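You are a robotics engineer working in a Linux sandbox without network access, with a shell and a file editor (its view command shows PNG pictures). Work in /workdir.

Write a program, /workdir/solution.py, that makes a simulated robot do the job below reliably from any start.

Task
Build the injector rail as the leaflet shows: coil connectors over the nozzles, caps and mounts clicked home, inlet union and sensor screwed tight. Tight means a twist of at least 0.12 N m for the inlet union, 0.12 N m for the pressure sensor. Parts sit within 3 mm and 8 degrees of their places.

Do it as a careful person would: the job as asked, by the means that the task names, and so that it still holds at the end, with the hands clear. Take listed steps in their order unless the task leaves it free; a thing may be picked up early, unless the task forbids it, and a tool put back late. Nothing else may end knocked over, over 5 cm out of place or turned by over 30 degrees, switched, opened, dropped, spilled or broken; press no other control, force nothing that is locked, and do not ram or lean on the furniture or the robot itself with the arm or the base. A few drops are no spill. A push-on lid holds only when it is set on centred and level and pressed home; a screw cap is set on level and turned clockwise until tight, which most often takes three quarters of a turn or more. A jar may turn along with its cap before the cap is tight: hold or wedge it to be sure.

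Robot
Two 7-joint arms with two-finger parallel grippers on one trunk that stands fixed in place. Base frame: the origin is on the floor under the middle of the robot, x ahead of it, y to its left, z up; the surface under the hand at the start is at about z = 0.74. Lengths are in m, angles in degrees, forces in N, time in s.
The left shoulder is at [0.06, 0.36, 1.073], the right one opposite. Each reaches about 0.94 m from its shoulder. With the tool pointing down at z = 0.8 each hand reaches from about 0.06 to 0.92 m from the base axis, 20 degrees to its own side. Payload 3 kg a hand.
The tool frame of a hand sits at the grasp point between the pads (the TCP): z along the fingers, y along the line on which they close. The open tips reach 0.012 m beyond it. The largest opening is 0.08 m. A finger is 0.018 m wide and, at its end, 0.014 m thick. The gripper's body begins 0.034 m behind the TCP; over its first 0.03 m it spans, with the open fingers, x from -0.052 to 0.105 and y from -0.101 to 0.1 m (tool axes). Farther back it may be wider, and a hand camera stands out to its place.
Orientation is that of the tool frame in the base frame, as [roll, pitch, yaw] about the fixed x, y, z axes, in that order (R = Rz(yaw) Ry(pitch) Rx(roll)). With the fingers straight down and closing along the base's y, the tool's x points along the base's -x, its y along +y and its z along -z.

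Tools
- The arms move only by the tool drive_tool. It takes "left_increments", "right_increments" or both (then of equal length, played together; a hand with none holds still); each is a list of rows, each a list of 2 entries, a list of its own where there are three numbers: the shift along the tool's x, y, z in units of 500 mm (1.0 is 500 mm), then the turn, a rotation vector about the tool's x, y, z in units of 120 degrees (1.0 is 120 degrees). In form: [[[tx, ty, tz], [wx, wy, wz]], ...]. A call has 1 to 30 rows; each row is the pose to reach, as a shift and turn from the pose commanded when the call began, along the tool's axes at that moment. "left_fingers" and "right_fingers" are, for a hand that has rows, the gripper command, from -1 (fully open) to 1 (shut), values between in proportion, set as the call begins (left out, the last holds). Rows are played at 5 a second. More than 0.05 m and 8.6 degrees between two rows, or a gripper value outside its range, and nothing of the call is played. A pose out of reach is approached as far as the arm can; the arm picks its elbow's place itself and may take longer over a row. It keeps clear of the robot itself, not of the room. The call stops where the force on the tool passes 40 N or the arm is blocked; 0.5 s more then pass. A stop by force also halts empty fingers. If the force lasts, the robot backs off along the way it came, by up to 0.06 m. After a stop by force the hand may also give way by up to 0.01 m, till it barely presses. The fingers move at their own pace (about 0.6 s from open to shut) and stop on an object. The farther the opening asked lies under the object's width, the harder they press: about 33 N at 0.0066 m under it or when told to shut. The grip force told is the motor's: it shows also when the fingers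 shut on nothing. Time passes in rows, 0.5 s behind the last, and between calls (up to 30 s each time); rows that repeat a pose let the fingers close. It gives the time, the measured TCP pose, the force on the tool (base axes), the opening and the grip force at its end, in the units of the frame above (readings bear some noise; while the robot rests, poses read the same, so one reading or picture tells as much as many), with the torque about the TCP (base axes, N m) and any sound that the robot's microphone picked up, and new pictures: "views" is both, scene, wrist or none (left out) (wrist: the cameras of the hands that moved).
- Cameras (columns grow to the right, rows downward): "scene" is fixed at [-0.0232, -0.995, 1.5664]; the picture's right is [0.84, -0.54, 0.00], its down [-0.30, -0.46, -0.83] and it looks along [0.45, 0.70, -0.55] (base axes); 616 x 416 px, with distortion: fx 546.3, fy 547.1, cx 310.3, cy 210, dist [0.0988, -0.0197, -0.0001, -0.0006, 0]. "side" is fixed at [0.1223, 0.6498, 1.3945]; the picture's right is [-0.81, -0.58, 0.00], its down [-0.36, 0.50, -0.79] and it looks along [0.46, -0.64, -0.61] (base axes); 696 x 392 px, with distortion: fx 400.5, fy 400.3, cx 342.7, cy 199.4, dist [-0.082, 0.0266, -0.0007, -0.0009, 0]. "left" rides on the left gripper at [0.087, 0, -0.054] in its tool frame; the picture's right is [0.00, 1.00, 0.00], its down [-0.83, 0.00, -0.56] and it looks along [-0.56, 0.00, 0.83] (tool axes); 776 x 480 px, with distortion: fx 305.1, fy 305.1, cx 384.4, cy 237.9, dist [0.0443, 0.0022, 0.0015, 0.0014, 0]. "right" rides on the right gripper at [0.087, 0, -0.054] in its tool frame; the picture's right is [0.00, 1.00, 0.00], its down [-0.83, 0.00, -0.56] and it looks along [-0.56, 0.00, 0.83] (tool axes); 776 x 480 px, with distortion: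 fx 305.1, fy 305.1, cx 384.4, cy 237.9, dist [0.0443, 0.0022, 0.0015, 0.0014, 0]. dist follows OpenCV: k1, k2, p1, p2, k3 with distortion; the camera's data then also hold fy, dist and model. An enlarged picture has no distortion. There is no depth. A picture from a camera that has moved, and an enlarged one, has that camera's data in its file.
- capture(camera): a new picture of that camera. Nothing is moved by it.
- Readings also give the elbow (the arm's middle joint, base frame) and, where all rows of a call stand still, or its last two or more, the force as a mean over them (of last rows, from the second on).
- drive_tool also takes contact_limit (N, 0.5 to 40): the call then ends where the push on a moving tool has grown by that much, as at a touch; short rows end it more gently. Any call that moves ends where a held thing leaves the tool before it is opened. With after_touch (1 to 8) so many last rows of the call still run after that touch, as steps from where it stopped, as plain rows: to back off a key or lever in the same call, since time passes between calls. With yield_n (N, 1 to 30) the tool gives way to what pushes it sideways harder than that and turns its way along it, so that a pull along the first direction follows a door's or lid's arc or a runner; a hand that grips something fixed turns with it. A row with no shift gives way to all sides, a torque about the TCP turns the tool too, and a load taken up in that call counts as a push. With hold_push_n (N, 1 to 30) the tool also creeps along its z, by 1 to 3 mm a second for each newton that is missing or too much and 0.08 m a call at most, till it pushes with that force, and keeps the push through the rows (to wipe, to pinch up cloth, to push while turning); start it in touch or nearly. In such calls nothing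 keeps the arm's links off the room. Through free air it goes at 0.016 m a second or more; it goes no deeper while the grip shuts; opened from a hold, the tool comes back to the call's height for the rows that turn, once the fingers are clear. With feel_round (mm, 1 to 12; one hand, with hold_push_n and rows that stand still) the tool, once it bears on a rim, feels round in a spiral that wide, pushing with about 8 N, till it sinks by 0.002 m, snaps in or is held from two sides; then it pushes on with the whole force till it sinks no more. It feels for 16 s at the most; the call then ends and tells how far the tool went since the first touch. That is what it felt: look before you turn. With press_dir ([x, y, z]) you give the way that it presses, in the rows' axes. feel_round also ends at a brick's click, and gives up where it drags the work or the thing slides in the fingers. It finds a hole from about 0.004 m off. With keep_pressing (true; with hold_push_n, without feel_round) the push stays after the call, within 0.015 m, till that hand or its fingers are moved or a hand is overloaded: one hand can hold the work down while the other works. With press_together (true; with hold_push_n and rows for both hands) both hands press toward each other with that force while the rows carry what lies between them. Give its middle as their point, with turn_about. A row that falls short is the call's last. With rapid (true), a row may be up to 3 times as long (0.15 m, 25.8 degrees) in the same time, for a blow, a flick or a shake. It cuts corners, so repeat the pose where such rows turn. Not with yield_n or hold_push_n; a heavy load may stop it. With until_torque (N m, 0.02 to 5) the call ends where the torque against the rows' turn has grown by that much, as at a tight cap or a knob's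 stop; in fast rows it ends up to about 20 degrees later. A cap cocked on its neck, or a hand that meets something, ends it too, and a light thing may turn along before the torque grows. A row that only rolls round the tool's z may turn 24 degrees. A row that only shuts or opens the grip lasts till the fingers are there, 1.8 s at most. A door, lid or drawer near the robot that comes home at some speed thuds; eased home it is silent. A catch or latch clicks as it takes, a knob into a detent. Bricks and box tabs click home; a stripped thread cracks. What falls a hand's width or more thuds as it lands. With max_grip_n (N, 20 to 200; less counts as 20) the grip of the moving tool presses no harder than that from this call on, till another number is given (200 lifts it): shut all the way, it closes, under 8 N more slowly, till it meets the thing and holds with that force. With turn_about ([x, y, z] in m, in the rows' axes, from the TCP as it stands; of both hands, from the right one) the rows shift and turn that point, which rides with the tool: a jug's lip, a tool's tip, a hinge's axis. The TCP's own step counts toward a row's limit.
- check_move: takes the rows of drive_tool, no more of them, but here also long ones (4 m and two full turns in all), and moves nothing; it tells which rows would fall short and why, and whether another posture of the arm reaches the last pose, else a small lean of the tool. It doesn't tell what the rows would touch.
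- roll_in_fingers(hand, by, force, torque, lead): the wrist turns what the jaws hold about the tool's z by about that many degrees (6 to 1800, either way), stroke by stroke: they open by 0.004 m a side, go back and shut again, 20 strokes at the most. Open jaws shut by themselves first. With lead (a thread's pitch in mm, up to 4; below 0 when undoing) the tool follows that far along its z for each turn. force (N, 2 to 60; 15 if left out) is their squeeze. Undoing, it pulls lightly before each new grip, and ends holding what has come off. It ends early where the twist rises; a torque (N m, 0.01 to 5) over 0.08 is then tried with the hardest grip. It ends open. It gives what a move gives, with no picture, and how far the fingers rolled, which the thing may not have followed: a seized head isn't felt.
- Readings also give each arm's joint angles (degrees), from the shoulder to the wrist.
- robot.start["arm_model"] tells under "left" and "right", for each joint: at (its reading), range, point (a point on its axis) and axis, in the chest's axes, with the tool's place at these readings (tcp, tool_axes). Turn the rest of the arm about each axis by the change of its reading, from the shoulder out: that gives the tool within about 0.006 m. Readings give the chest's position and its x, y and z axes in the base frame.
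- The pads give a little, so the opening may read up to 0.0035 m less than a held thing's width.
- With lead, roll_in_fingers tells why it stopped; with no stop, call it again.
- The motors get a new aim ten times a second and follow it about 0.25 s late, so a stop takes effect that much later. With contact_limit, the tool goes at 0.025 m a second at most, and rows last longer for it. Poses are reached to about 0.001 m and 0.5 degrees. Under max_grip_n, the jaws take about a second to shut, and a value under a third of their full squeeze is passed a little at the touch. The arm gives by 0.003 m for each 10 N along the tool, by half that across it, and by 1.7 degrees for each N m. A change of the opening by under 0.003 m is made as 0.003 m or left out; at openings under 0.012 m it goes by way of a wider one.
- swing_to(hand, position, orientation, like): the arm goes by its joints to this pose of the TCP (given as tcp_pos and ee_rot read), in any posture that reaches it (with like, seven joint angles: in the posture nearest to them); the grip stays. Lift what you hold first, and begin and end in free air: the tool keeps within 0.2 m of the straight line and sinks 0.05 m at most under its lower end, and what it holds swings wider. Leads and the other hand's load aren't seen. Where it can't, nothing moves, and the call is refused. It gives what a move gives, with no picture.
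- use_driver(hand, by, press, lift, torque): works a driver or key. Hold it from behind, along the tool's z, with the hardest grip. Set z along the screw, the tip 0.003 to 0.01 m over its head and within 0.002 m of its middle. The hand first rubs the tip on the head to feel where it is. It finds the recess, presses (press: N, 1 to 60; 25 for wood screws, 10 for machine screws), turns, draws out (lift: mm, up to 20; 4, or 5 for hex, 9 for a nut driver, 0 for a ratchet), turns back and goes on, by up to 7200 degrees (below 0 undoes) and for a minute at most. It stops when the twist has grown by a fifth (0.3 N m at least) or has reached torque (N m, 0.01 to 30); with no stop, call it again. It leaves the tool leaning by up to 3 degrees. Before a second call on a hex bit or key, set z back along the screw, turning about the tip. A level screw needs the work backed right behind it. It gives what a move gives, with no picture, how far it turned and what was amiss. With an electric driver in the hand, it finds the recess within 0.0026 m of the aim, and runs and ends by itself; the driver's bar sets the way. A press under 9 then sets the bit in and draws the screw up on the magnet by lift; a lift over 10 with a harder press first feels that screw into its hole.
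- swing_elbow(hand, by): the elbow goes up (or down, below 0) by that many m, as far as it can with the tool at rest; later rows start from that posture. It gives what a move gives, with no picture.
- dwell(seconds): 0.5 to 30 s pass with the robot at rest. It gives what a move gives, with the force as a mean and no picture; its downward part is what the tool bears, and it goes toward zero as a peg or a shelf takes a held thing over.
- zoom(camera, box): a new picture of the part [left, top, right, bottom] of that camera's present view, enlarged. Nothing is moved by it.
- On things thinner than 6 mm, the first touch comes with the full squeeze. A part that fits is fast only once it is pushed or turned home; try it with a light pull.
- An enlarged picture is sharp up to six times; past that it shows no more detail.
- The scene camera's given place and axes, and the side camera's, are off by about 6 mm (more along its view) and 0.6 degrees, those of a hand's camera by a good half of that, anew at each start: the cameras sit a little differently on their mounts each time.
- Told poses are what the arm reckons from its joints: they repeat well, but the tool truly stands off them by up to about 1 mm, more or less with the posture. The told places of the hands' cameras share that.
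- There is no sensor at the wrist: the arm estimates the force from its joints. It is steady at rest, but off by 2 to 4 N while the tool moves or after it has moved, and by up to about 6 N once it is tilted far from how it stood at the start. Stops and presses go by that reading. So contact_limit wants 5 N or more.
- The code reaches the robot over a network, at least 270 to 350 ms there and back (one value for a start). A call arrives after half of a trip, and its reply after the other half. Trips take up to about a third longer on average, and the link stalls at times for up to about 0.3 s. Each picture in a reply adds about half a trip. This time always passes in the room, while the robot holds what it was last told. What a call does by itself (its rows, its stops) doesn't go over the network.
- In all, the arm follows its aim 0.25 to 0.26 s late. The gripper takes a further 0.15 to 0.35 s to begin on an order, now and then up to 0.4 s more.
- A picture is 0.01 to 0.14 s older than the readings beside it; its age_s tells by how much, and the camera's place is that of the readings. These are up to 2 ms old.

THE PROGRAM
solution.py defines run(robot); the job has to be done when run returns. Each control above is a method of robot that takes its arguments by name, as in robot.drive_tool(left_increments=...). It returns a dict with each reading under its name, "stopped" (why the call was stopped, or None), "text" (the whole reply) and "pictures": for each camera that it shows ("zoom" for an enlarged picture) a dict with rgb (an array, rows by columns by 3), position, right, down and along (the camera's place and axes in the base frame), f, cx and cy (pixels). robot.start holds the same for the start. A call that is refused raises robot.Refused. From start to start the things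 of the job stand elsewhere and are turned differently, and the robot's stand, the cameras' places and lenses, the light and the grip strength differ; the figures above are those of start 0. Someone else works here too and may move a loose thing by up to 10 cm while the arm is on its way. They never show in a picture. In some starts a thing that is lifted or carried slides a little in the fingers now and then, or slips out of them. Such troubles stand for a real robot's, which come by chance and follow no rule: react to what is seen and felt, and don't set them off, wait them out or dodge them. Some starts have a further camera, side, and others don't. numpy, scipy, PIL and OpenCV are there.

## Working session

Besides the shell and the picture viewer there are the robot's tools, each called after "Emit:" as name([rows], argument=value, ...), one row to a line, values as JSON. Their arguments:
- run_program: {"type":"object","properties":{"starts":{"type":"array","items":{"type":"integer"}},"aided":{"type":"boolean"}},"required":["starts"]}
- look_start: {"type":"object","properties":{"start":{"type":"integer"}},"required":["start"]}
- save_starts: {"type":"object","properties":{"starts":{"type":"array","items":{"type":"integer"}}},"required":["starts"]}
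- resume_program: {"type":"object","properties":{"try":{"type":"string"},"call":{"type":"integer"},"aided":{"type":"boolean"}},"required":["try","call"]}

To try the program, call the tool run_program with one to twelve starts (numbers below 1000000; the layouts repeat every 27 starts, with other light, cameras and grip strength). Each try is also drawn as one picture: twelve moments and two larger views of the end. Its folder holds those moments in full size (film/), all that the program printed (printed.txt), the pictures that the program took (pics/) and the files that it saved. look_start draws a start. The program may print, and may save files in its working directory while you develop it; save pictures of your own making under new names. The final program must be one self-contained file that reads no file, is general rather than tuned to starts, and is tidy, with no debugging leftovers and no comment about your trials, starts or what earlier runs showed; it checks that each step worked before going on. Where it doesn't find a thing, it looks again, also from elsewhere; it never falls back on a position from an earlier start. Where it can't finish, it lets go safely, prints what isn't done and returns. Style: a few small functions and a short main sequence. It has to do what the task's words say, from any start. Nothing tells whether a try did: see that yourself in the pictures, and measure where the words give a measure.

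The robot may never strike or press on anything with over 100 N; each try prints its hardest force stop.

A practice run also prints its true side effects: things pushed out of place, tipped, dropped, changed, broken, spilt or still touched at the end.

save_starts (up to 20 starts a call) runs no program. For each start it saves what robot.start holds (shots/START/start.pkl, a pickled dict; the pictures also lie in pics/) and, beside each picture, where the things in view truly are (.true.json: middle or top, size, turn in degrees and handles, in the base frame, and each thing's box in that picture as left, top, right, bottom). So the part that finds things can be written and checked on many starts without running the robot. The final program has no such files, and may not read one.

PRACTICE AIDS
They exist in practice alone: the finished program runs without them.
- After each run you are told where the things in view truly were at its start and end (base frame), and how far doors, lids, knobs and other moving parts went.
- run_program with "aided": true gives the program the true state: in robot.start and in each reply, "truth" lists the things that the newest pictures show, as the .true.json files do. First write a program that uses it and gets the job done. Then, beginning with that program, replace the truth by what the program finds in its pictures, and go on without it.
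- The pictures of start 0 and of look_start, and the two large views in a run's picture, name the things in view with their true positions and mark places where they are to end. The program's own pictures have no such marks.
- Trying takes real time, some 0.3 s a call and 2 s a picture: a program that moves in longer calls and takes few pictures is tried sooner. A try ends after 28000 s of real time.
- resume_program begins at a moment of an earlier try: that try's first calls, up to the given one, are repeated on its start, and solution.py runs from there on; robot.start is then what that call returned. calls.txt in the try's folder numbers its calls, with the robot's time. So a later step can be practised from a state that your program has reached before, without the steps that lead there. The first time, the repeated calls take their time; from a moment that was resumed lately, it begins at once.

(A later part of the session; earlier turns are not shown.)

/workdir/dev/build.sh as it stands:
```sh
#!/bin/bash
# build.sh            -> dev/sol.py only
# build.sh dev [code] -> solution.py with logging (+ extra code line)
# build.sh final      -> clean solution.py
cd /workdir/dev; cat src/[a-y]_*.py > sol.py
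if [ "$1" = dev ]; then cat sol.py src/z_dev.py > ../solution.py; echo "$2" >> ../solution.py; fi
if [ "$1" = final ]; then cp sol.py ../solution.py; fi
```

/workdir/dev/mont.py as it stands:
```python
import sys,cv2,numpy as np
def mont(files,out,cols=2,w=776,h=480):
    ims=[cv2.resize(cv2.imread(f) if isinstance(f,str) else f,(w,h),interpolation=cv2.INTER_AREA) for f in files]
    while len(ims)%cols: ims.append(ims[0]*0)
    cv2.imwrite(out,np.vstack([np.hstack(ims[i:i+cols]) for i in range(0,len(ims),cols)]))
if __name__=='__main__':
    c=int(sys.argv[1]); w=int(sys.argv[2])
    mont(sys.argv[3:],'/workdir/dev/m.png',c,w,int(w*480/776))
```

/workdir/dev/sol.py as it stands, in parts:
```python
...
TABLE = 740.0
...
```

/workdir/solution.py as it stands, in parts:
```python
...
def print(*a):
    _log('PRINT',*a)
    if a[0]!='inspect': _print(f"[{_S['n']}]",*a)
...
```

```bash
cd /workdir; ls runs; ls runs/015*/ | head -30; cat dev/vv.py dev/common.py; sed -n 1,400p runs/015_*0/log.txt | grep -v identify | cut -c1-210 | sed -n 20,140p
```

```text
003_start0
004_start0
005_start4
006_start2
006_start25
006_start48
006_start52
007_start109
007_start111
007_start112
007_start115
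007_start117
007_start120
007_start122
007_start124
007_start125
007_start128
007_start131
007_start134
008_start0
009_start0
010_start0
011_start0
012_start0
013_start9
014_start0
014_start1
014_start4
015_start0
015_start1
015_start2
runs/015_start0/:
calls.txt
film
film.png
log.txt
pics
printed.txt
solution.py
survey.pkl
v0007_scan.pkl
v0008_id.pkl
v0009_id.pkl
v0010_id.pkl
v0011_id.pkl
v0012_id.pkl
v0013_id.pkl
v0014_id.pkl
v0015_id.pkl
v0016_id.pkl
v0018_scan.pkl
v0019_id.pkl
v0020_id.pkl
v0021_id.pkl
v0022_id.pkl
v0023_id.pkl
v0024_id.pkl
v0026_scan.pkl
v0027_id.pkl
v0028_id.pkl
v0030_scan.pkl
"vv.py cols width files... : show saved views with fitted outlines"
import sys,pickle,glob
from sol import *
from common import show
np.set_printoptions(precision=2,suppress=True,linewidth=170)
KN={k.name:k for k in (RAIL,PLATE,*LEAFLET)}
def lv(f):
    d=pickle.load(open(f,'rb')); v=View(np.float32(cv2.imdecode(d['jpg'],1)),d['focal'],d['centre'],d['camera'])
    v.screens=[(KN[s].shape if s in KN else finger_shape(s),at) for s,at in d['screens']]
    v.items=[Thing(KN[k],at) for k,at in d['items']]; v.truth=d['truth']; v.name=f
    return v
def u8(v): return np.clip(v.rgb,0,255).astype(np.uint8)
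def draw(v,t,im=None,col=(0,255,0)):
    im=u8(v) if im is None else im
    for u in v.outline(t.kind.shape,t.at)[1]: cv2.circle(im,tuple((u*16).round().astype(int)),18,col,-1,cv2.LINE_AA,4)
    return im
def label(im,s): cv2.putText(im,s,(5,28),0,0.9,(255,255,0),2); return im
if __name__=='__main__':
    ims=[]
    for f in sys.argv[3:]:
        v=lv(f); ims.append(label(draw(v,v.items[0]) if v.items else u8(v),f.split('start')[-1][:-4]))
    show(ims,int(sys.argv[1]),int(sys.argv[2]))
import json,pickle,glob,numpy as np
def truth(s):
    out=[]
    for f in glob.glob(f'/workdir/shots/{s}/pics/*.true.json'):
        for t in json.load(open(f))['things']:
            if not any(t['name']==o['name'] and t.get('centre')==o.get('centre') for o in out): out.append(t)
    return out
def start(s): return pickle.load(open(f'/workdir/shots/{s}/start.pkl','rb'))
import cv2
def load(run,f='data.pkl'):
    T,D=pickle.load(open(f'/workdir/runs/{run}/{f}','rb'))
    for d in D:
        if 'pic' in d: d['pic']['rgb']=cv2.imdecode(d['pic']['rgb'],1)
    return T,D
from mont import mont
def show(ims,cols=2,w=776,out='m'): mont([np.ascontiguousarray(i[...,::-1]) for i in ims],f'/workdir/dev/{out}.png',cols,w,int(w*ims[0].shape[0]/ims[0].shape[1]))
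[60 109s]   missing [] large ['parts plate@[ 623.8 -283.7    7.3] t0 h90', 'rail@[607.7 -20.5  31.1] t0 h-91'] table 316 -588 606 [866 866 866 864 864 878 874 854 834 822 998 998]
[61 112s] SCAN right [ 419.3 -458.1  229.9] y0 p0
[62 112s]   missing [] large ['parts plate@[ 623.8 -283.7    7.3] t0 h90', 'rail@[607.7 -20.5  31.1] t0 h-91'] table 316 -588 606 [866 866 866 866 864 878 874 854 834 822 998 998]
[63 115s] SCAN right [ 639.7 -458.1  230. ] y0 p-0
[64 115s]   missing [] large ['parts plate@[ 623.8 -283.7    7.3] t0 h90', 'rail@[607.7 -20.5  31.1] t0 h-91'] table 316 -590 606 [866 864 864 864 864 878 876 854 834 822 998 998]
[64 115s] SURVEYED 18 missing [] real 155
[64 115s] PICK  rubber mount@[ 566.1 -412.7    9.8] t90 h160 right [ 562.1 -423.7   14.4] y70 p0 30.00
[70 131s] HAND_OVER  right rubber mount(-62, 35.6)
[72 135s]    fit check_grip 0.69 [ 1.   0.  -0.7] [ 0.   0.4 -0.1]
[75 142s]    fit hand_over 0.61 [ 0.8 -0.5 -0.2] [ 0.2 -0.   0. ]
[79 150s] INSERT  left rubber mount(-62, 35.6)
[82 159s]    fit check_grip 0.68 [-0.4  0.2 -0. ] [0. 0. 0.]
[83 159s]    fit follow 0.61 [0.5 0.8 0.2] [-0.1  0.2 -0.2]
[85 163s]    fit check_grip 0.65 [ 0. -0.  0.] [ 0.1 -0.1  0. ]
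[86 163s]    fit follow 0.73 [-0.5  0.3 -0. ] [-0.  -0.  -0.2]
[88 169s]    < drive_tool left [646.3  41.   35.6] F [1.0, 0.1, 0.1] op 18.7 ['stopped in row 10 (left hand): touch']
[88 169s]    depth 6.1 xy [-61.5  36.3]
[88 169s]  PRESS left rubber mount(-62, 35.6)
[89 172s]     < drive_tool left [646.5  41.3  34.3] F [-7.9, 4.9, 27.8] op 18.7 ['heard: snap']
[90 174s]  INSPECT  left rubber mount(-62, 35.6)
[91 176s] PRINT rubber mount: the left hand did not rise: None
[91 176s] PICK  rubber mount@[ 741.8 -101.7    9.7] t90 h-56 right [ 737.6 -104.5   14.3] y34 p0 30.00
[99 198s] SET_DOWN  right 
[104 212s] PICK  rubber mount@[473.8 -16.4  10. ] t90 h-45 left [482.1  -8.1  14.6] y-135 p0 30.00
[111 230s] HAND_OVER  left rubber mount(62, 35.6)
[113 234s]    fit check_grip 0.56 [-0.  -0.3 -0.1] [-0.  -0.1  0.4]
[116 241s]    fit hand_over 0.67 [-0.5  0.7 -0.6] [-0.1  0.2  0.2]
[120 249s] INSERT  right rubber mount(62, 35.6)
[123 258s]    fit check_grip 0.66 [ 0.3  0.2 -0.5] [-0.2 -0.4  0. ]
[124 258s]    fit follow 0.64 [ 0.3 -0.4 -0.4] [ 0.   0.1 -0. ]
[126 262s]    fit check_grip 0.69 [-0.5 -0.   0.4] [-0.   0.4  0. ]
[127 262s]    fit follow 0.73 [-0.   0.1 -0.3] [0.  0.  0.1]
[129 269s]    depth 6.2 xy [61.8 36.4]
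[129 269s]  PRESS right rubber mount(62, 35.6)
[130 271s]     < drive_tool right [643.7 -82.2  32.6] F [-10.7, -5.5, 28.4] op 18.7 ['heard: snap']
[131 274s]  INSPECT  right rubber mount(62, 35.6)
[132 276s] PRINT rubber mount: the right hand did not rise: None
[132 276s] PICK  inlet union@[ 770.8 -220.6   11.4] t98 h-43 right [ 767.8 -224.5   16.5] y52 p12 30.11
[139 293s] SET_DOWN  right 
[144 307s] PICK  inlet union@[472.5 -17.7  11.1] t89 h-45 left [479.6 -10.6  13.9] y-135 p0 30.11
[151 326s] HAND_OVER  left inlet union(-96, -11.5)
[153 330s]    fit check_grip 0.59 [ 0.6 -0.3  2. ] [-1.6  3.3  1.4]
[156 337s]    fit hand_over 0.56 [0.2 0.5 1.2] [-1.1  0.4  0.8]
[160 346s] INSERT  right inlet union(-96, -11.5)
[163 353s]    fit check_grip 0.56 [-0.3  0.   0.8] [-0.1  3.4 -2.2]
[164 353s]    fit follow 0.67 [ 0.5  0.5 -1. ] [0.1 0.2 0.2]
[166 358s]    fit check_grip 0.55 [-1.4  0.1  1.4] [ 1.6  0.5 -1.2]
[167 358s]    fit follow 0.81 [ 0.3 -0.2 -0.4] [0.1 0.1 0. ]
[169 364s]    depth 5.2 xy [-96.4 -10.8]
[169 364s]  SCREW right inlet union(-96, -11.5)
[170 429s]     < roll_in_fingers right [600.5  72.6  56. ] F [-1.3, -0.1, -1.3] op 18.4 ['fingers rolled: 1070.0', 'strokes: 7']
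[171 449s]     < roll_in_fingers right [600.2  72.9  55.7] F [-0.7, -2.0, -1.1] op 18.7 ['fingers rolled: 2.0', 'strokes: 2', 'stopped: the twist at the wrist rose to the torque asked for']
[172 450s]  INSPECT  right inlet union(-96, -11.5)
[174 452s]     fit follow 0.71 [ 0.  -3.2 -0.6] [-0.   0.2 -0.2]
[175 452s]     fit inspect 0.64 [ 0.  -0.6  1.5] [-0.  -0.1 16.2]
[175 452s]   PRINT inspect 0.64 [0.6 0.  1.5] [ 0.1 -0.  16.2] True
[175 452s] PICK  pressure sensor@[ 730.9 -295.7   11.2] t90 h156 right [ 726.9 -304.3   14.3] y66 p0 32.78
[181 469s] HAND_OVER  right pressure sensor(96, -11.5)
[183 472s]    fit check_grip 0.66 [-0.4 -0.1  1.1] [ 0.  -1.3 -0.2]
[186 479s]    fit hand_over 0.59 [ 0.1 -1.4 -0.1] [-1.1  0.2 -0.2]
[190 487s] INSERT  left pressure sensor(96, -11.5)
[193 495s]    fit check_grip 0.72 [ 0.2 -0.3 -0.2] [ 0.2 -0.2 -0. ]
[194 495s]    fit follow 0.62 [ 0.8 -0.3 -0.6] [ 0.1  0.  -0.5]
[196 499s]    fit check_grip 0.71 [-0. -0. -0.] [-0.  -0.1 -0.1]
[197 499s]    fit follow 0.72 [-0.  -0.4 -0.2] [-0.   0.1  0.3]
[199 505s]    < drive_tool left [ 594.9 -118.7   57.3] F [0.0, 0.9, 0.4] op 21.6 ['stopped in row 9 (left hand): touch']
[199 505s]    depth 2.3 xy [ 95.7 -11.2]
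[199 505s]  SCREW left pressure sensor(96, -11.5)
[200 568s]     < roll_in_fingers left [ 592.6 -117.8   54.2] F [1.2, -0.9, -0.1] op 34.2 ['fingers rolled: 1060.0', 'strokes: 7']
[201 588s]     < roll_in_fingers left [ 593.5 -117.2   53.6] F [0.3, -0.1, -0.1] op 33.5 ['fingers rolled: 2.0', 'strokes: 2', 'stopped: the twist at the wrist rose to the torque asked for']
[202 590s]  INSPECT  left pressure sensor(96, -11.5)
[204 592s]     fit follow 0.64 [-0.5  1.1 -0.3] [-0.1 -0.  -0.2]
[205 592s]     fit inspect 0.67 [-0.3  0.2  0.3] [-0.1  0.  -0.2]
[205 592s]   PRINT inspect 0.67 [-0.2 -0.4  0.3] [-0.  -0.1 -0.2] True
[205 592s] PICK  plunger@[694.4  10.6  17.1] t0 h1 left [694.4  10.6  31.1] y-29 p0 19.98
[211 609s] INSERT  left plunger(-51, -11.5)
[213 610s]    fit check_grip 0.79 [-0.4  0.2  0.7] [-0.1  0.6  0. ]
[214 610s]    fit follow 0.65 [-0.1  0.7  0.2] [-0.   0.1  0.2]
[216 614s]    fit check_grip 0.79 [ 0.5  0.  -0.4] [-0.  -0.7 -0. ]
[217 614s]    fit follow 0.59 [ 0.3 -0.4  0.5] [-0.1 -0.  -0.5]
[219 621s]    depth 15.7 xy [-50.7 -11.3]
[220 622s]  INSPECT  left plunger(-51, -11.5)
[222 624s]     fit follow 0.64 [-0.1  0.2  0.3] [-0.1  0.1  0.1]
[223 624s]     fit inspect 0.66 [-0.8  0.2  0.9] [-0.3  0.6 -0.1]
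[223 624s]   PRINT inspect 0.66 [-0.1 -1.   0.9] [-0.6 -0.3 -0.1] False
[223 624s] PICK  plunger@[ 495.6 -175.1   17.2] t0 h1 right [ 495.6 -175.1   31.2] y1 p0 19.90
[230 644s] INSERT  right plunger(-17, -11.5)
[232 646s]    fit check_grip 0.73 [ 0.4 -0.3  0.2] [ 0.3 -0.2 -0. ]
[233 646s]    fit follow 0.65 [ 0.1  0.6 -0.4] [ 0.1 -0.1  0.2]
[235 650s]    fit check_grip 0.61 [11.3  0.8 -1.1] [ 0.2 11.5 -0. ]
[236 650s]    fit follow 0.65 [ 0.  -0.2  0. ] [ 0.1 -0.  -0.1]
[238 657s]    depth 15.0 xy [-17.8 -11.7]
[239 659s]  INSPECT  right plunger(-17, -11.5)
[241 660s]     fit follow 0.68 [ 0.  -0.3 -0.1] [ 0.2 -0.   0.1]
[242 660s]     fit inspect 0.57 [-1.2 -1.  -1.4] [ 0.  -0.2 -0.1]
[242 660s]   PRINT inspect 0.57 [ 1.1 -1.1 -1.4] [ 0.2  0.  -0.1] False
[242 660s] PICK  plunger@[741.6 -58.4  17.1] t0 h-0 right [741.6 -58.4  31.1] y45 p0 20.03
[248 676s]    < drive_tool right [741.8 -57.7 135.4] F [-2.5, -1.0, -2.5] op 0.0 ['stopped in row 7 (right hand): the held thing left the tool; the commanded pose is now the measured one']
[248 676s] PRINT plunger: the plunger slipped out of the right hand
[248 676s] LOOK_ROUND 
[248 676s]  SCAN right [741.8 -57.7 135.4] y46 p-0
[250 676s]    missing [] large ['parts plate@[ 623.8 -283.7    7.3] t0 h90', 'rail@[608.8 -21.6  30.9] t0 h-92'] table 316 -590 606 [866 864 864 864 864 878 876 854 834 822 998 998]
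[250 676s]  SEARCH_FOR_MISSING  [741.8 -57.7 875.4]
[250 676s] PICK  plunger@[ 400.7 -247.7   17.1] t0 h0 right [ 400.7 -247.7   31.1] y45 p0 20.01
[256 694s] INSERT  right plunger(17, -11.5)
[258 696s]    fit check_grip 0.73 [0.3 0.1 0.2] [ 0.3 -0.3 -0. ]
[259 696s]    fit follow 0.65 [-0.4 -0.1  0.2] [ 0.1  0.  -0. ]
[261 700s]    fit check_grip 0.57 [11.6  1.  -3.1] [ 0.6 18.7 -0.1]
[262 700s]    fit follow 0.62 [-0.2 -0.1  0.1] [ 0.   0.  -0.1]
[264 707s]    depth 15.4 xy [ 16.6 -11.3]
[265 709s]  INSPECT  right plunger(17, -11.5)
[267 711s]     fit follow 0.61 [0.4 0.2 0.4] [ 0.1 -0.   0. ]
[268 711s]     fit inspect 0.57 [-1.3 -1.  -1.8] [-0.  -0.2  0.2]
[268 711s]   PRINT inspect 0.57 [ 1.1 -1.2 -1.8] [ 0.2 -0.   0.2] False
[268 711s] PICK  plunger@[784.  -55.2   4.8] t90 h93 right [775.  -55.8  14.2] y3 p0 19.90
[274 728s]    < drive_tool right [775.5 -56.4 135.2] F [-1.1, -1.8, -0.1] op 0.0 ['heard: thud', 'stopped in row 8 (right hand): the held thing left the tool; the commanded pose is now the measured one']
[274 728s] PRINT plunger: the plunger slipped out of the right hand
[274 728s] LOOK_ROUND 
[274 728s]  SCAN right [775.5 -56.4 135.2] y3 p0
[276 728s]    missing [] large ['parts plate@[ 623.8 -283.7    7.3] t0 h90', 'rail@[608.5 -21.5  31.4] t0 h-92'] table 316 -590 606 [866 864 864 864 864 878 876 854 834 822 998 998]
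[276 728s]  SEARCH_FOR_MISSING  [775.5 -56.4 875.2]
```

View /workdir/start0/pics/000_side.png

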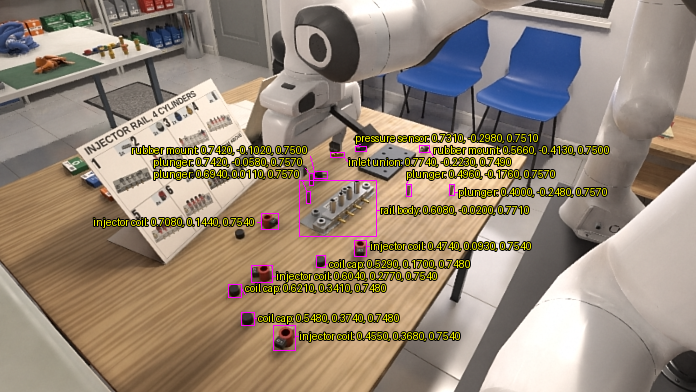

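```bash
cd /workdir; grep -v -e identify -e "fit follow" -e "missing" runs/015_start0/log.txt | cut -c1-190 | sed -n '/PICK  coil/,$p' | head -75; cat dev/t12.py
```

```text
[296 766s] PICK  coil@[708.3 144.2  14.3] t0 h-87 left [707.7 144.1  26.3] y-87 p0 48.75
[303 787s] INSERT  left coil(-51, -11.5)
[305 789s]    fit check_grip 0.66 [-0.5 -0.6 -0.1] [-0.2  0.2 -0.1]
[308 794s]    fit check_grip 0.66 [-0.  0.  0.] [-0.1  0.  -0.1]
[311 803s]    < drive_tool left [594.1  29.6  57.7] F [0.3, 0.0, -1.8] op 39.6 ['stopped in row 23 (left hand): touch']
[311 803s]    depth 30.5 xy [-51.2 -10.9]
[312 804s]  INSPECT  left coil(-51, -11.5)
[315 806s]     fit inspect 0.63 [ 0.7 -0.1  0.3] [ 0.   0.1 -0.6]
[315 806s]   PRINT inspect 0.63 [0.1 0.7 0.3] [-0.1  0.  -0.6] False
[315 806s] PICK  coil@[474.5  93.2  13.9] t0 h-145 left [474.2  93.8  25.9] y-145 p0 48.71
[321 824s] INSERT  left coil(-17, -11.5)
[323 827s]    fit check_grip 0.67 [-0.2 -0.6 -0.7] [-0.1  0.2 -0.1]
[326 830s]    fit check_grip 0.67 [ 0.3 -0.  -0.2] [0. 0. 0.]
[329 840s]    depth 34.5 xy [-17.  -11.8]
[330 842s]  INSPECT  left coil(-17, -11.5)
[333 844s]     fit inspect 0.63 [ 0.1 -0.9  0.1] [-0.1  0.  -0.1]
[333 844s]   PRINT inspect 0.63 [0.9 0.1 0.1] [-0.  -0.1 -0.1] False
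[333 844s] PICK  coil@[603.7 276.2  14.7] t0 h137 left [604.1 276.7  26.7] y-43 p0 48.70
[339 863s] INSERT  left coil(17, -11.5)
[341 868s]    fit check_grip 0.69 [-0.1  0.6  0.1] [0.4 0.2 0.2]
[344 871s]    fit check_grip 0.68 [ 0.1 -0.  -0. ] [0.  0.2 0.4]
[347 881s]    depth 34.9 xy [ 17.5 -11.3]
[348 883s]  INSPECT  left coil(17, -11.5)
[351 885s]     fit inspect 0.70 [0.6 0.1 0.6] [-0.2 -0.2  1.1]
[351 885s]   PRINT inspect 0.7 [-0.2  0.6  0.6] [ 0.2 -0.2  1.1] False
[351 885s] PICK  coil@[455.5 368.   14.6] t0 h-171 left [455.4 368.6  26.6] y9 p0 48.72
[357 905s] INSERT  left coil(51, -11.5)
[359 908s]    fit check_grip 0.69 [ 0.2  0.8 -0.1] [0.1 0.2 0.3]
[362 912s]    fit check_grip 0.67 [ 0.   0.  -0.1] [ 0.1 -0.   0.5]
[365 921s]    depth 34.6 xy [ 51.4 -11.3]
[366 923s]  INSPECT  left coil(51, -11.5)
[369 925s]     fit inspect 0.70 [0.7 0.5 0.3] [ 0.1 -0.3  0.8]
[369 925s]   PRINT inspect 0.7 [-0.7  0.7  0.3] [0.3 0.1 0.8] False
[369 925s] PICK  cap@[621.3 340.5   8.4] t0 h1 left [621.3 340.5  17.4] y16 p0 31.96
[375 945s] INSERT  left cap(-51, -11.5)
[376 947s]    < swing_to left [633.5 203.6 135.2] F [2.6, -2.5, -0.1] op 0.0 ['heard: thud', 'stopped (left hand): the held thing left the tool; the commanded pose is now the measured one']
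[376 947s] PRINT cap: the cap slipped out of the left hand
[376 947s] LOOK_ROUND 
[376 947s]  SCAN left [633.5 203.6 135.2] y-33 p-0
[378 947s]  SEARCH_FOR_MISSING  [633.5 203.6 875.2]
[379 953s]   SCAN left [569.7 130.  229.9] y0 p-0
[383 964s]   SCAN left [720.2 129.5 229.4] y0 p-0
[390 964s] PICK  cap@[548.2 373.9   8.4] t0 h-2 left [548.2 373.9  17.4] y-2 p0 31.58
[396 988s] INSERT  left cap(-51, -11.5)
[398 991s]    fit check_grip 0.81 [ 0.7 -0.1 -0.2] [-0.1  0.3  0. ]
[401 995s]    fit check_grip 0.75 [ 0.1  0.  -0.1] [0. 0. 0.]
[404 1002s]    < drive_tool left [599.6  29.   73.8] F [0.1, 0.5, 0.3] op 20.5 ['stopped in row 11 (left hand): touch']
[404 1002s]    depth 5.0 xy [-51.3 -11.5]
[404 1002s]  PRESS left cap(-51, -11.5)
[405 1004s]     < drive_tool left [600.1  29.   72. ] F [-10.6, 6.7, 27.3] op 20.9 ['heard: snap']
[406 1007s]  INSPECT  left cap(-51, -11.5)
[407 1009s] PRINT cap: the left hand did not rise: None
[407 1009s] PICK  cap@[528.9 170.    8.2] t0 h1 left [528.9 170.   17.2] y-89 p0 32.01
[414 1025s] INSERT  left cap(-17, -11.5)
[416 1027s]    fit check_grip 0.81 [0.2 0.1 0. ] [-0.   0.3  0. ]
[419 1032s]    fit check_grip 0.77 [ 0.1 -0.  -0.1] [0.1 0.1 0. ]
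[422 1037s]    < drive_tool left [598.4  -4.9  79.2] F [1.9, 0.6, -0.9] op 21.2 ['stopped in row 6 (left hand): touch']
[422 1037s]    depth -0.7 xy [-17.6 -11.7]
[423 1041s]    < drive_tool left [598.3  -4.6  73.7] F [0.3, -1.5, 2.8] op 21.2 ['the left tool went since the first touch: [-0.0006, 0.0003, -0.0052]', 'stopped in row 3 (left hand): it san
[423 1041s]    depth 4.8 xy [-17.8 -11.7]
[424 1042s]    < drive_tool left [598.6  -4.6  73.8] F [1.4, -2.8, 0.8] op 21.2 ['stopped in row 4 (left hand): touch']
[424 1042s]    depth 4.7 xy [-17.8 -11.4]
[424 1042s]  PRESS left cap(-17, -11.5)
[425 1045s]     < drive_tool left [598.8  -4.9  70.3] F [-10.4, 6.1, 28.0] op 21.2 ['heard: snap']
[426 1047s]  INSPECT  left cap(-17, -11.5)
[427 1049s] PRINT cap: the left hand did not rise: None
[427 1049s] PICK  cap@[741.5 212.5   8.2] t0 h-0 left [741.5 212.5  17.2] y-30 p0 31.96
[434 1065s] INSERT  left cap(17, -11.5)
[436 1067s]    fit check_grip 0.81 [ 0.2  0.1 -0.4] [-0.   0.3 -0. ]
[439 1071s]    fit check_grip 0.75 [ 0.1 -0.  -0.1] [ 0.1  0.  -0. ]
[442 1077s]    < drive_tool left [597.5 -40.   79.2] F [2.1, -0.8, 0.7] op 20.9 ['stopped in row 7 (left hand): touch']
[442 1077s]    depth -1.3 xy [ 17.  -11.3]
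[443 1081s]    < drive_tool left [596.8 -39.5  73.3] F [0.9, -0.4, 1.3] op 20.9 ['the left tool went since the first touch: [-0.0007, 0.0006, -0.0055]', 'stopped in row 3 (left hand): it san
[443 1081s]    depth 4.6 xy [ 16.5 -11.9]
[444 1082s]    < drive_tool left [597.  -39.5  73.4] F [0.7, -0.6, 1.6] op 20.9 ['stopped in row 3 (left hand): touch']
from vv import *
SH={'plunger':PLUNGER,'injector coil':COIL,'rubber mount':MOUNT,'inlet union':UNION,'pressure sensor':SENSOR,'coil cap':CAP}
def edges_met(view,thing):
    _,offsets,strengths,_=edge_peaks(view,thing.kind.shape,thing.at,1.5)
    return view.outline(thing.kind.shape,thing.at)[0],(strengths*(abs(offsets)<0.45)).max(1,initial=0)
S={}
for f in sorted(glob.glob('../runs/015*/v*_follow.pkl')):
    v=lv(f); rail=v.items[0]; scr=v.screens
    if scr[0][1][2,3]<CRUISE-5: continue
    for k in LEAFLET:
        for sp in k.spots:
            t=Thing(k,rail.at@pose((*sp,k.home)))
            lab=any(SH.get(x['name']) is k and norm(np.array(x['centre'])*1000-t.middle)<5 for x in v.truth)
            mine=[s for s in scr if s[0] is k.shape and norm(place(s[1])-place(t.at))<6]
            if bool(mine)!=lab and k is not PLUNGER: continue
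            v.screens=[s for s in scr if not any(s is m for m in mine)]
            if not v.shows(apply(t.at,lathe((k.shape.length,6),sides=8))).all(): continue
            P,m=edges_met(v,rail); hid=k.shape.hides(apply(inv(t.at),P),apply(inv(t.at),v.eye),0.6)
            e=m[hid].sum()/(hid.sum()+1e-6)
            v.screens=v.screens+[(RAIL.shape,rail.at)]
            s,at=max((polish(v,k.shape,t.at@pose(turn=a*Z),(.2,.2,.3,.1,.1,3)) for a in ((0,15,30,45) if k is UNION else (0,))),key=first)
            S.setdefault((k.name,lab),[]).append([s,colour_match(v,k.shape,at),e,s-e,hid.sum()])
for k in sorted(S): print(k,len(S[k]),*np.percentile(S[k],[0,10,90,100],axis=0).T)
```

View /workdir/runs/015_start0/film.png

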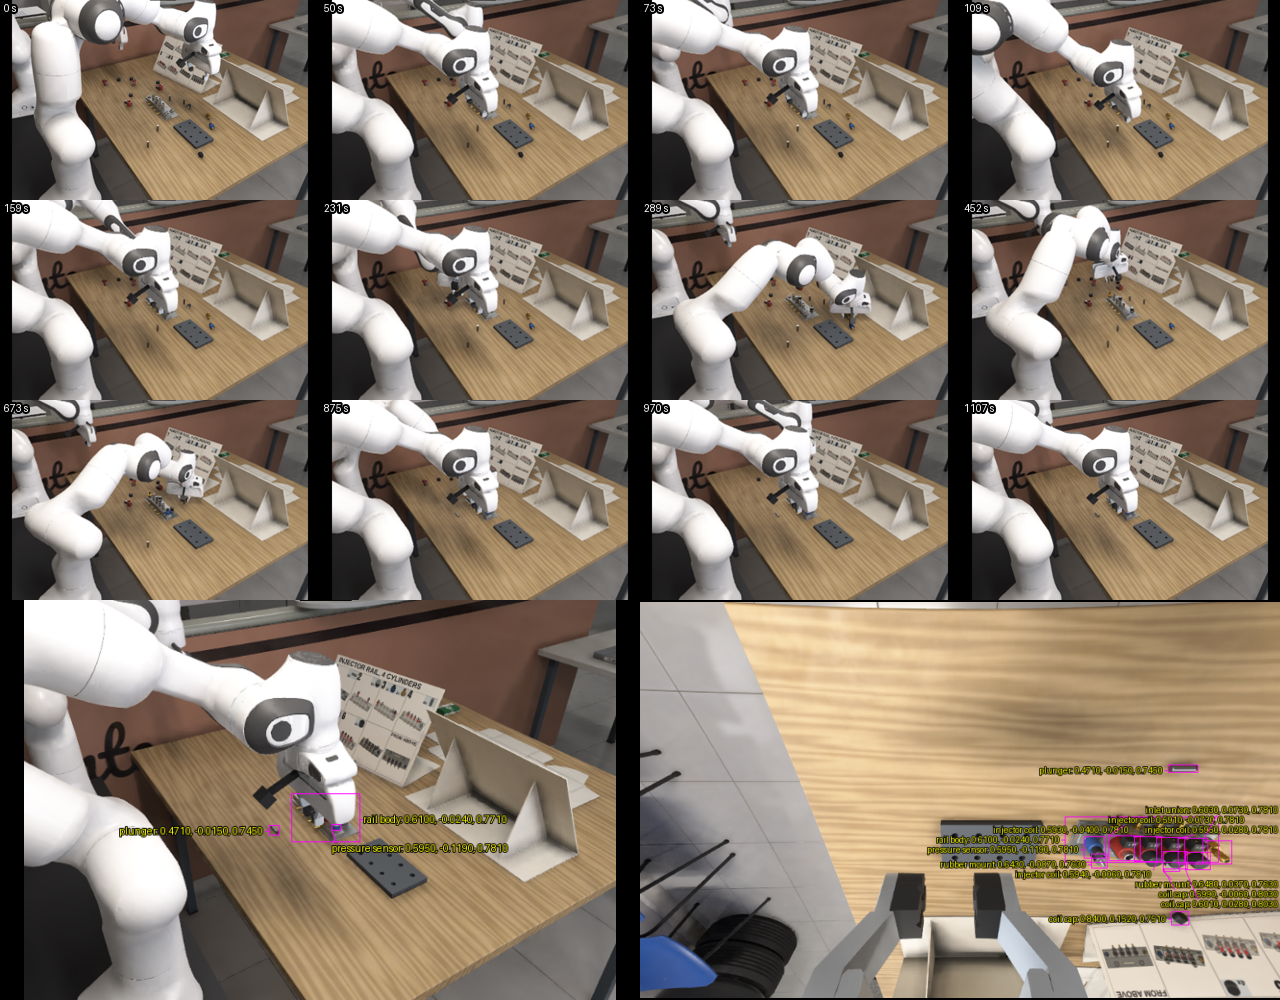

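```bash
cd /workdir; sed -n '88,93p;404,409p' runs/015_start0/calls.txt | cut -c1-420; grep -v -e identify -e "fit follow" -e "missing" runs/015_start0/log.txt | cut -c1-190 | sed -n '/^\[276/,/^\[296/p' | head -24
```

```text
88 169.2 s drive_tool
89 171.6 s drive_tool
90 174.2 s drive_tool
91 176.5 s drive_tool
92 178.3 s drive_tool
93 181.5 s swing_to
404 1001.9 s drive_tool
405 1004.4 s drive_tool
406 1006.9 s drive_tool
407 1008.8 s drive_tool
408 1010.8 s drive_tool
409 1012.7 s swing_to
[276 728s]  SEARCH_FOR_MISSING  [775.5 -56.4 875.2]
[276 728s] PICK  plunger@[811.7 -52.9   4.9] t90 h-86 right [806.8 -53.2  15.9] y4 p12 19.90
[282 744s] INSERT  right plunger(51, -11.5)
[282 744s] PRINT plunger: the right arm has no safe way to go
[282 744s] LOOK_ROUND 
[282 744s]  SCAN right [805.9 -53.5 134.6] y4 p12
[283 744s]  SEARCH_FOR_MISSING  [805.9 -53.5 874.6]
[283 744s] INSERT  right plunger(51, -11.5)
[283 744s] PRINT plunger: the right arm has no safe way to go
[283 744s] LOOK_ROUND 
[283 744s]  SCAN right [805.9 -53.5 134.6] y4 p12
[284 744s]  SEARCH_FOR_MISSING  [805.9 -53.5 874.6]
[284 744s] INSERT  right plunger(51, -11.5)
[284 744s] PRINT plunger: the right arm has no safe way to go
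[284 744s] LOOK_ROUND 
[284 744s]  SCAN right [805.9 -53.5 134.6] y4 p12
[285 744s]  SEARCH_FOR_MISSING  [805.9 -53.5 874.6]
[285 744s] INSERT  right plunger(51, -11.5)
[285 744s] PRINT plunger: the right arm has no safe way to go
[285 744s] LOOK_ROUND 
[285 744s]  SCAN right [805.9 -53.5 134.6] y4 p12
[286 744s]  SEARCH_FOR_MISSING  [805.9 -53.5 874.6]
[286 744s] INSERT  right plunger(51, -11.5)
[286 744s] PRINT plunger: the right arm has no safe way to go
```

```bash
cd /workdir; grep -n -i -B3 -A6 snap runs/008_start0/printed.txt | cut -c1-260 | head -50
```

```text
17-left [-0.1  0.3 -0.3]
18-touch l t 70.3 [645.2  41.5  35.1] [179.5, 0.4, 88.0] F [1.2, 0.2, 0.8] M [-0.05, 0.01, 0.16] op 19.1 33.2 stop stopped in row 10 (left hand): the force on the tool changed by as much as was asked; the commanded pose now lies on the row's line, as far along
19-depth 5.8211012179080655
20:press l t 72.7 [646.   41.4  33.4] [179.3, 0.6, 88.0] F [-7.3, 4.4, 28.4] M [-0.13, 0.24, 0.13] op 19.1 32.6 stop None ['heard: snap']
21-depth 7.516404857403138
22-inhand 0.6 [ 0.3 -0.1 -0.6] [ 0.2  0.4 -0. ]
23-depth 6.885842877625198
24-found 0.7603564109741782
25-shut r t 95.5 [ 727.8 -306.3   14.9] [-180.0, -0.1, -113.9] F [-2.5, 1.5, -1.3] M [-0.26, -0.43, 0.05] op 21.6 33.3 stop None []
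26-lift r t 97.7 [ 727.2 -306.9  114.9] [-180.0, -0.1, -113.9] F [-1.7, -1.8, -2.7] M [0.28, -0.02, 0.08] op 21.6 32.4 stop None []
```

```bash
cd /workdir/dev; ./build.sh; cat sol.py > ../solution.py; cat >> ../solution.py <<'E'

def run(robot):
    np.set_printoptions(precision=1,suppress=True)
    def d(tag,rows,**k):
        o=robot.drive_tool(left_increments=[[[0,0,z/500],[0,0,0]] for z in rows],**k)
        print(tag,o['clock'],np.array(o['left_tcp_pos'])*1000-TABLE*Z,o['left_contact_force'],o['left_opening'],o['stopped'],[l for l in o['text'].split('\n') if l.startswith('heard')])
    d('press',[0]*8,hold_push_n=28)
    d('still',[0]*2)
    d('open',[0]*2,left_fingers=1-28.7/40)
    d('still',[0]*2)
    d('up20',[-10,-20,-20])
    d('still',[0]*2)
    d('up40',[-20,-40,-40])
    d('still',[0]*2)
    d('shut',[0]*2,left_fingers=1)
    d('down',list(range(2,60,2)),contact_limit=8)
    d('press',[0]*8,hold_push_n=28)
    d('up40',[-20,-40,-40])
    d('still',[0]*2)
E
```

```text
(no output)
```

Emit:
resume_program(try="015_start0", call=88, aided=true)

```text
start 0: the program ran to its end; ended at 194 s after 13 calls; force stops 0; side effects: none; picture: runs/016_start0/film.png
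truly, at the start (base frame, m): rail body middle [0.608, -0.02, 0.771], turned -92.0 degrees; plunger middle [0.4, -0.248, 0.757], turned 163.0 degrees; injector coil middle [0.708, 0.144, 0.754], turned -87.0 degrees; plunger middle [0.694, 0.011, 0.757], turned 56.0 degrees; injector coil middle [0.604, 0.277, 0.754], turned 137.0 degrees; plunger middle [0.496, -0.176, 0.757], turned -101.0 degrees; injector coil middle [0.474, 0.093, 0.754], turned -145.0 degrees; plunger middle [0.742, -0.058, 0.757], turned 126.0 degrees; injector coil middle [0.455, 0.368, 0.754], turned -171.0 degrees; rubber mount middle [0.566, -0.413, 0.75], turned -110.0 degrees; rubber mount middle [0.742, -0.102, 0.75], turned 34.0 degrees; inlet union middle [0.774, -0.223, 0.749], turned -34.0 degrees; pressure sensor middle [0.731, -0.298, 0.751], turned 66.0 degrees; coil cap middle [0.621, 0.341, 0.748], turned 110.0 degrees; coil cap middle [0.529, 0.17, 0.748], turned -32.0 degrees; coil cap middle [0.548, 0.374, 0.748], turned -34.0 degrees
truly, at the end (base frame, m): rail body middle [0.61, -0.021, 0.771], turned -92.0 degrees; plunger middle [0.4, -0.248, 0.757], turned 163.0 degrees; injector coil middle [0.708, 0.144, 0.754], turned -87.0 degrees; plunger middle [0.694, 0.011, 0.757], turned 56.0 degrees; injector coil middle [0.604, 0.277, 0.754], turned 137.0 degrees; plunger middle [0.496, -0.176, 0.757], turned -101.0 degrees; injector coil middle [0.474, 0.093, 0.754], turned -145.0 degrees; plunger middle [0.742, -0.058, 0.757], turned 126.0 degrees; injector coil middle [0.455, 0.368, 0.754], turned -171.0 degrees; rubber mount middle [0.648, 0.04, 0.763], turned 3.0 degrees; rubber mount middle [0.742, -0.102, 0.75], turned 34.0 degrees; inlet union middle [0.774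, -0.223, 0.749], turned -34.0 degrees; pressure sensor middle [0.731, -0.298, 0.751], turned 66.0 degrees; coil cap middle [0.621, 0.341, 0.748], turned 110.0 degrees; coil cap middle [0.529, 0.17, 0.748], turned -32.0 degrees; coil cap middle [0.548, 0.374, 0.748], turned -34.0 degrees
press 171.6 [646.6  41.3  34.5] [-7.5, 5.7, 28.9] 0.0187 None ['heard: snap']
still 172.9 [646.7  41.3  34.4] [-7.1, 5.5, 28.2] 0.0187 None []
open 175.5 [647.2  41.   34.2] [2.6, -0.9, -0.3] 0.0288 None []
still 177.0 [647.2  40.9  34.2] [2.5, -1.0, -0.3] 0.0288 None []
up20 178.6 [646.   41.3  40.2] [3.1, -0.2, 0.7] 0.0288 None []
still 179.8 [645.8  41.4  40. ] [2.9, -0.1, 0.6] 0.0288 None []
up40 181.4 [645.3  41.1  79.8] [2.7, 0.2, -0.3] 0.0288 None []
still 182.7 [645.3  41.   79.7] [2.6, 0.3, -0.2] 0.0288 None []
shut 184.3 [645.3  41.   79.7] [2.8, 0.2, -0.1] 0.0 None []
down 188.4 [645.1  41.1  54. ] [0.5, -0.9, -1.3] 0.0 stopped in row 16 (left hand): the force on the tool changed by as much as was asked; the commanded pose now lies on the row's line, as far along as the tool got []
press 190.9 [646.4  40.2  53.5] [-9.8, 3.8, 27.6] 0.0 None []
up40 192.4 [645.5  40.8  78. ] [3.2, -0.7, -0.5] 0.0 None []
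still 193.8 [645.5  40.8  78.1] [2.9, -0.8, -0.1] 0.0 None []
```

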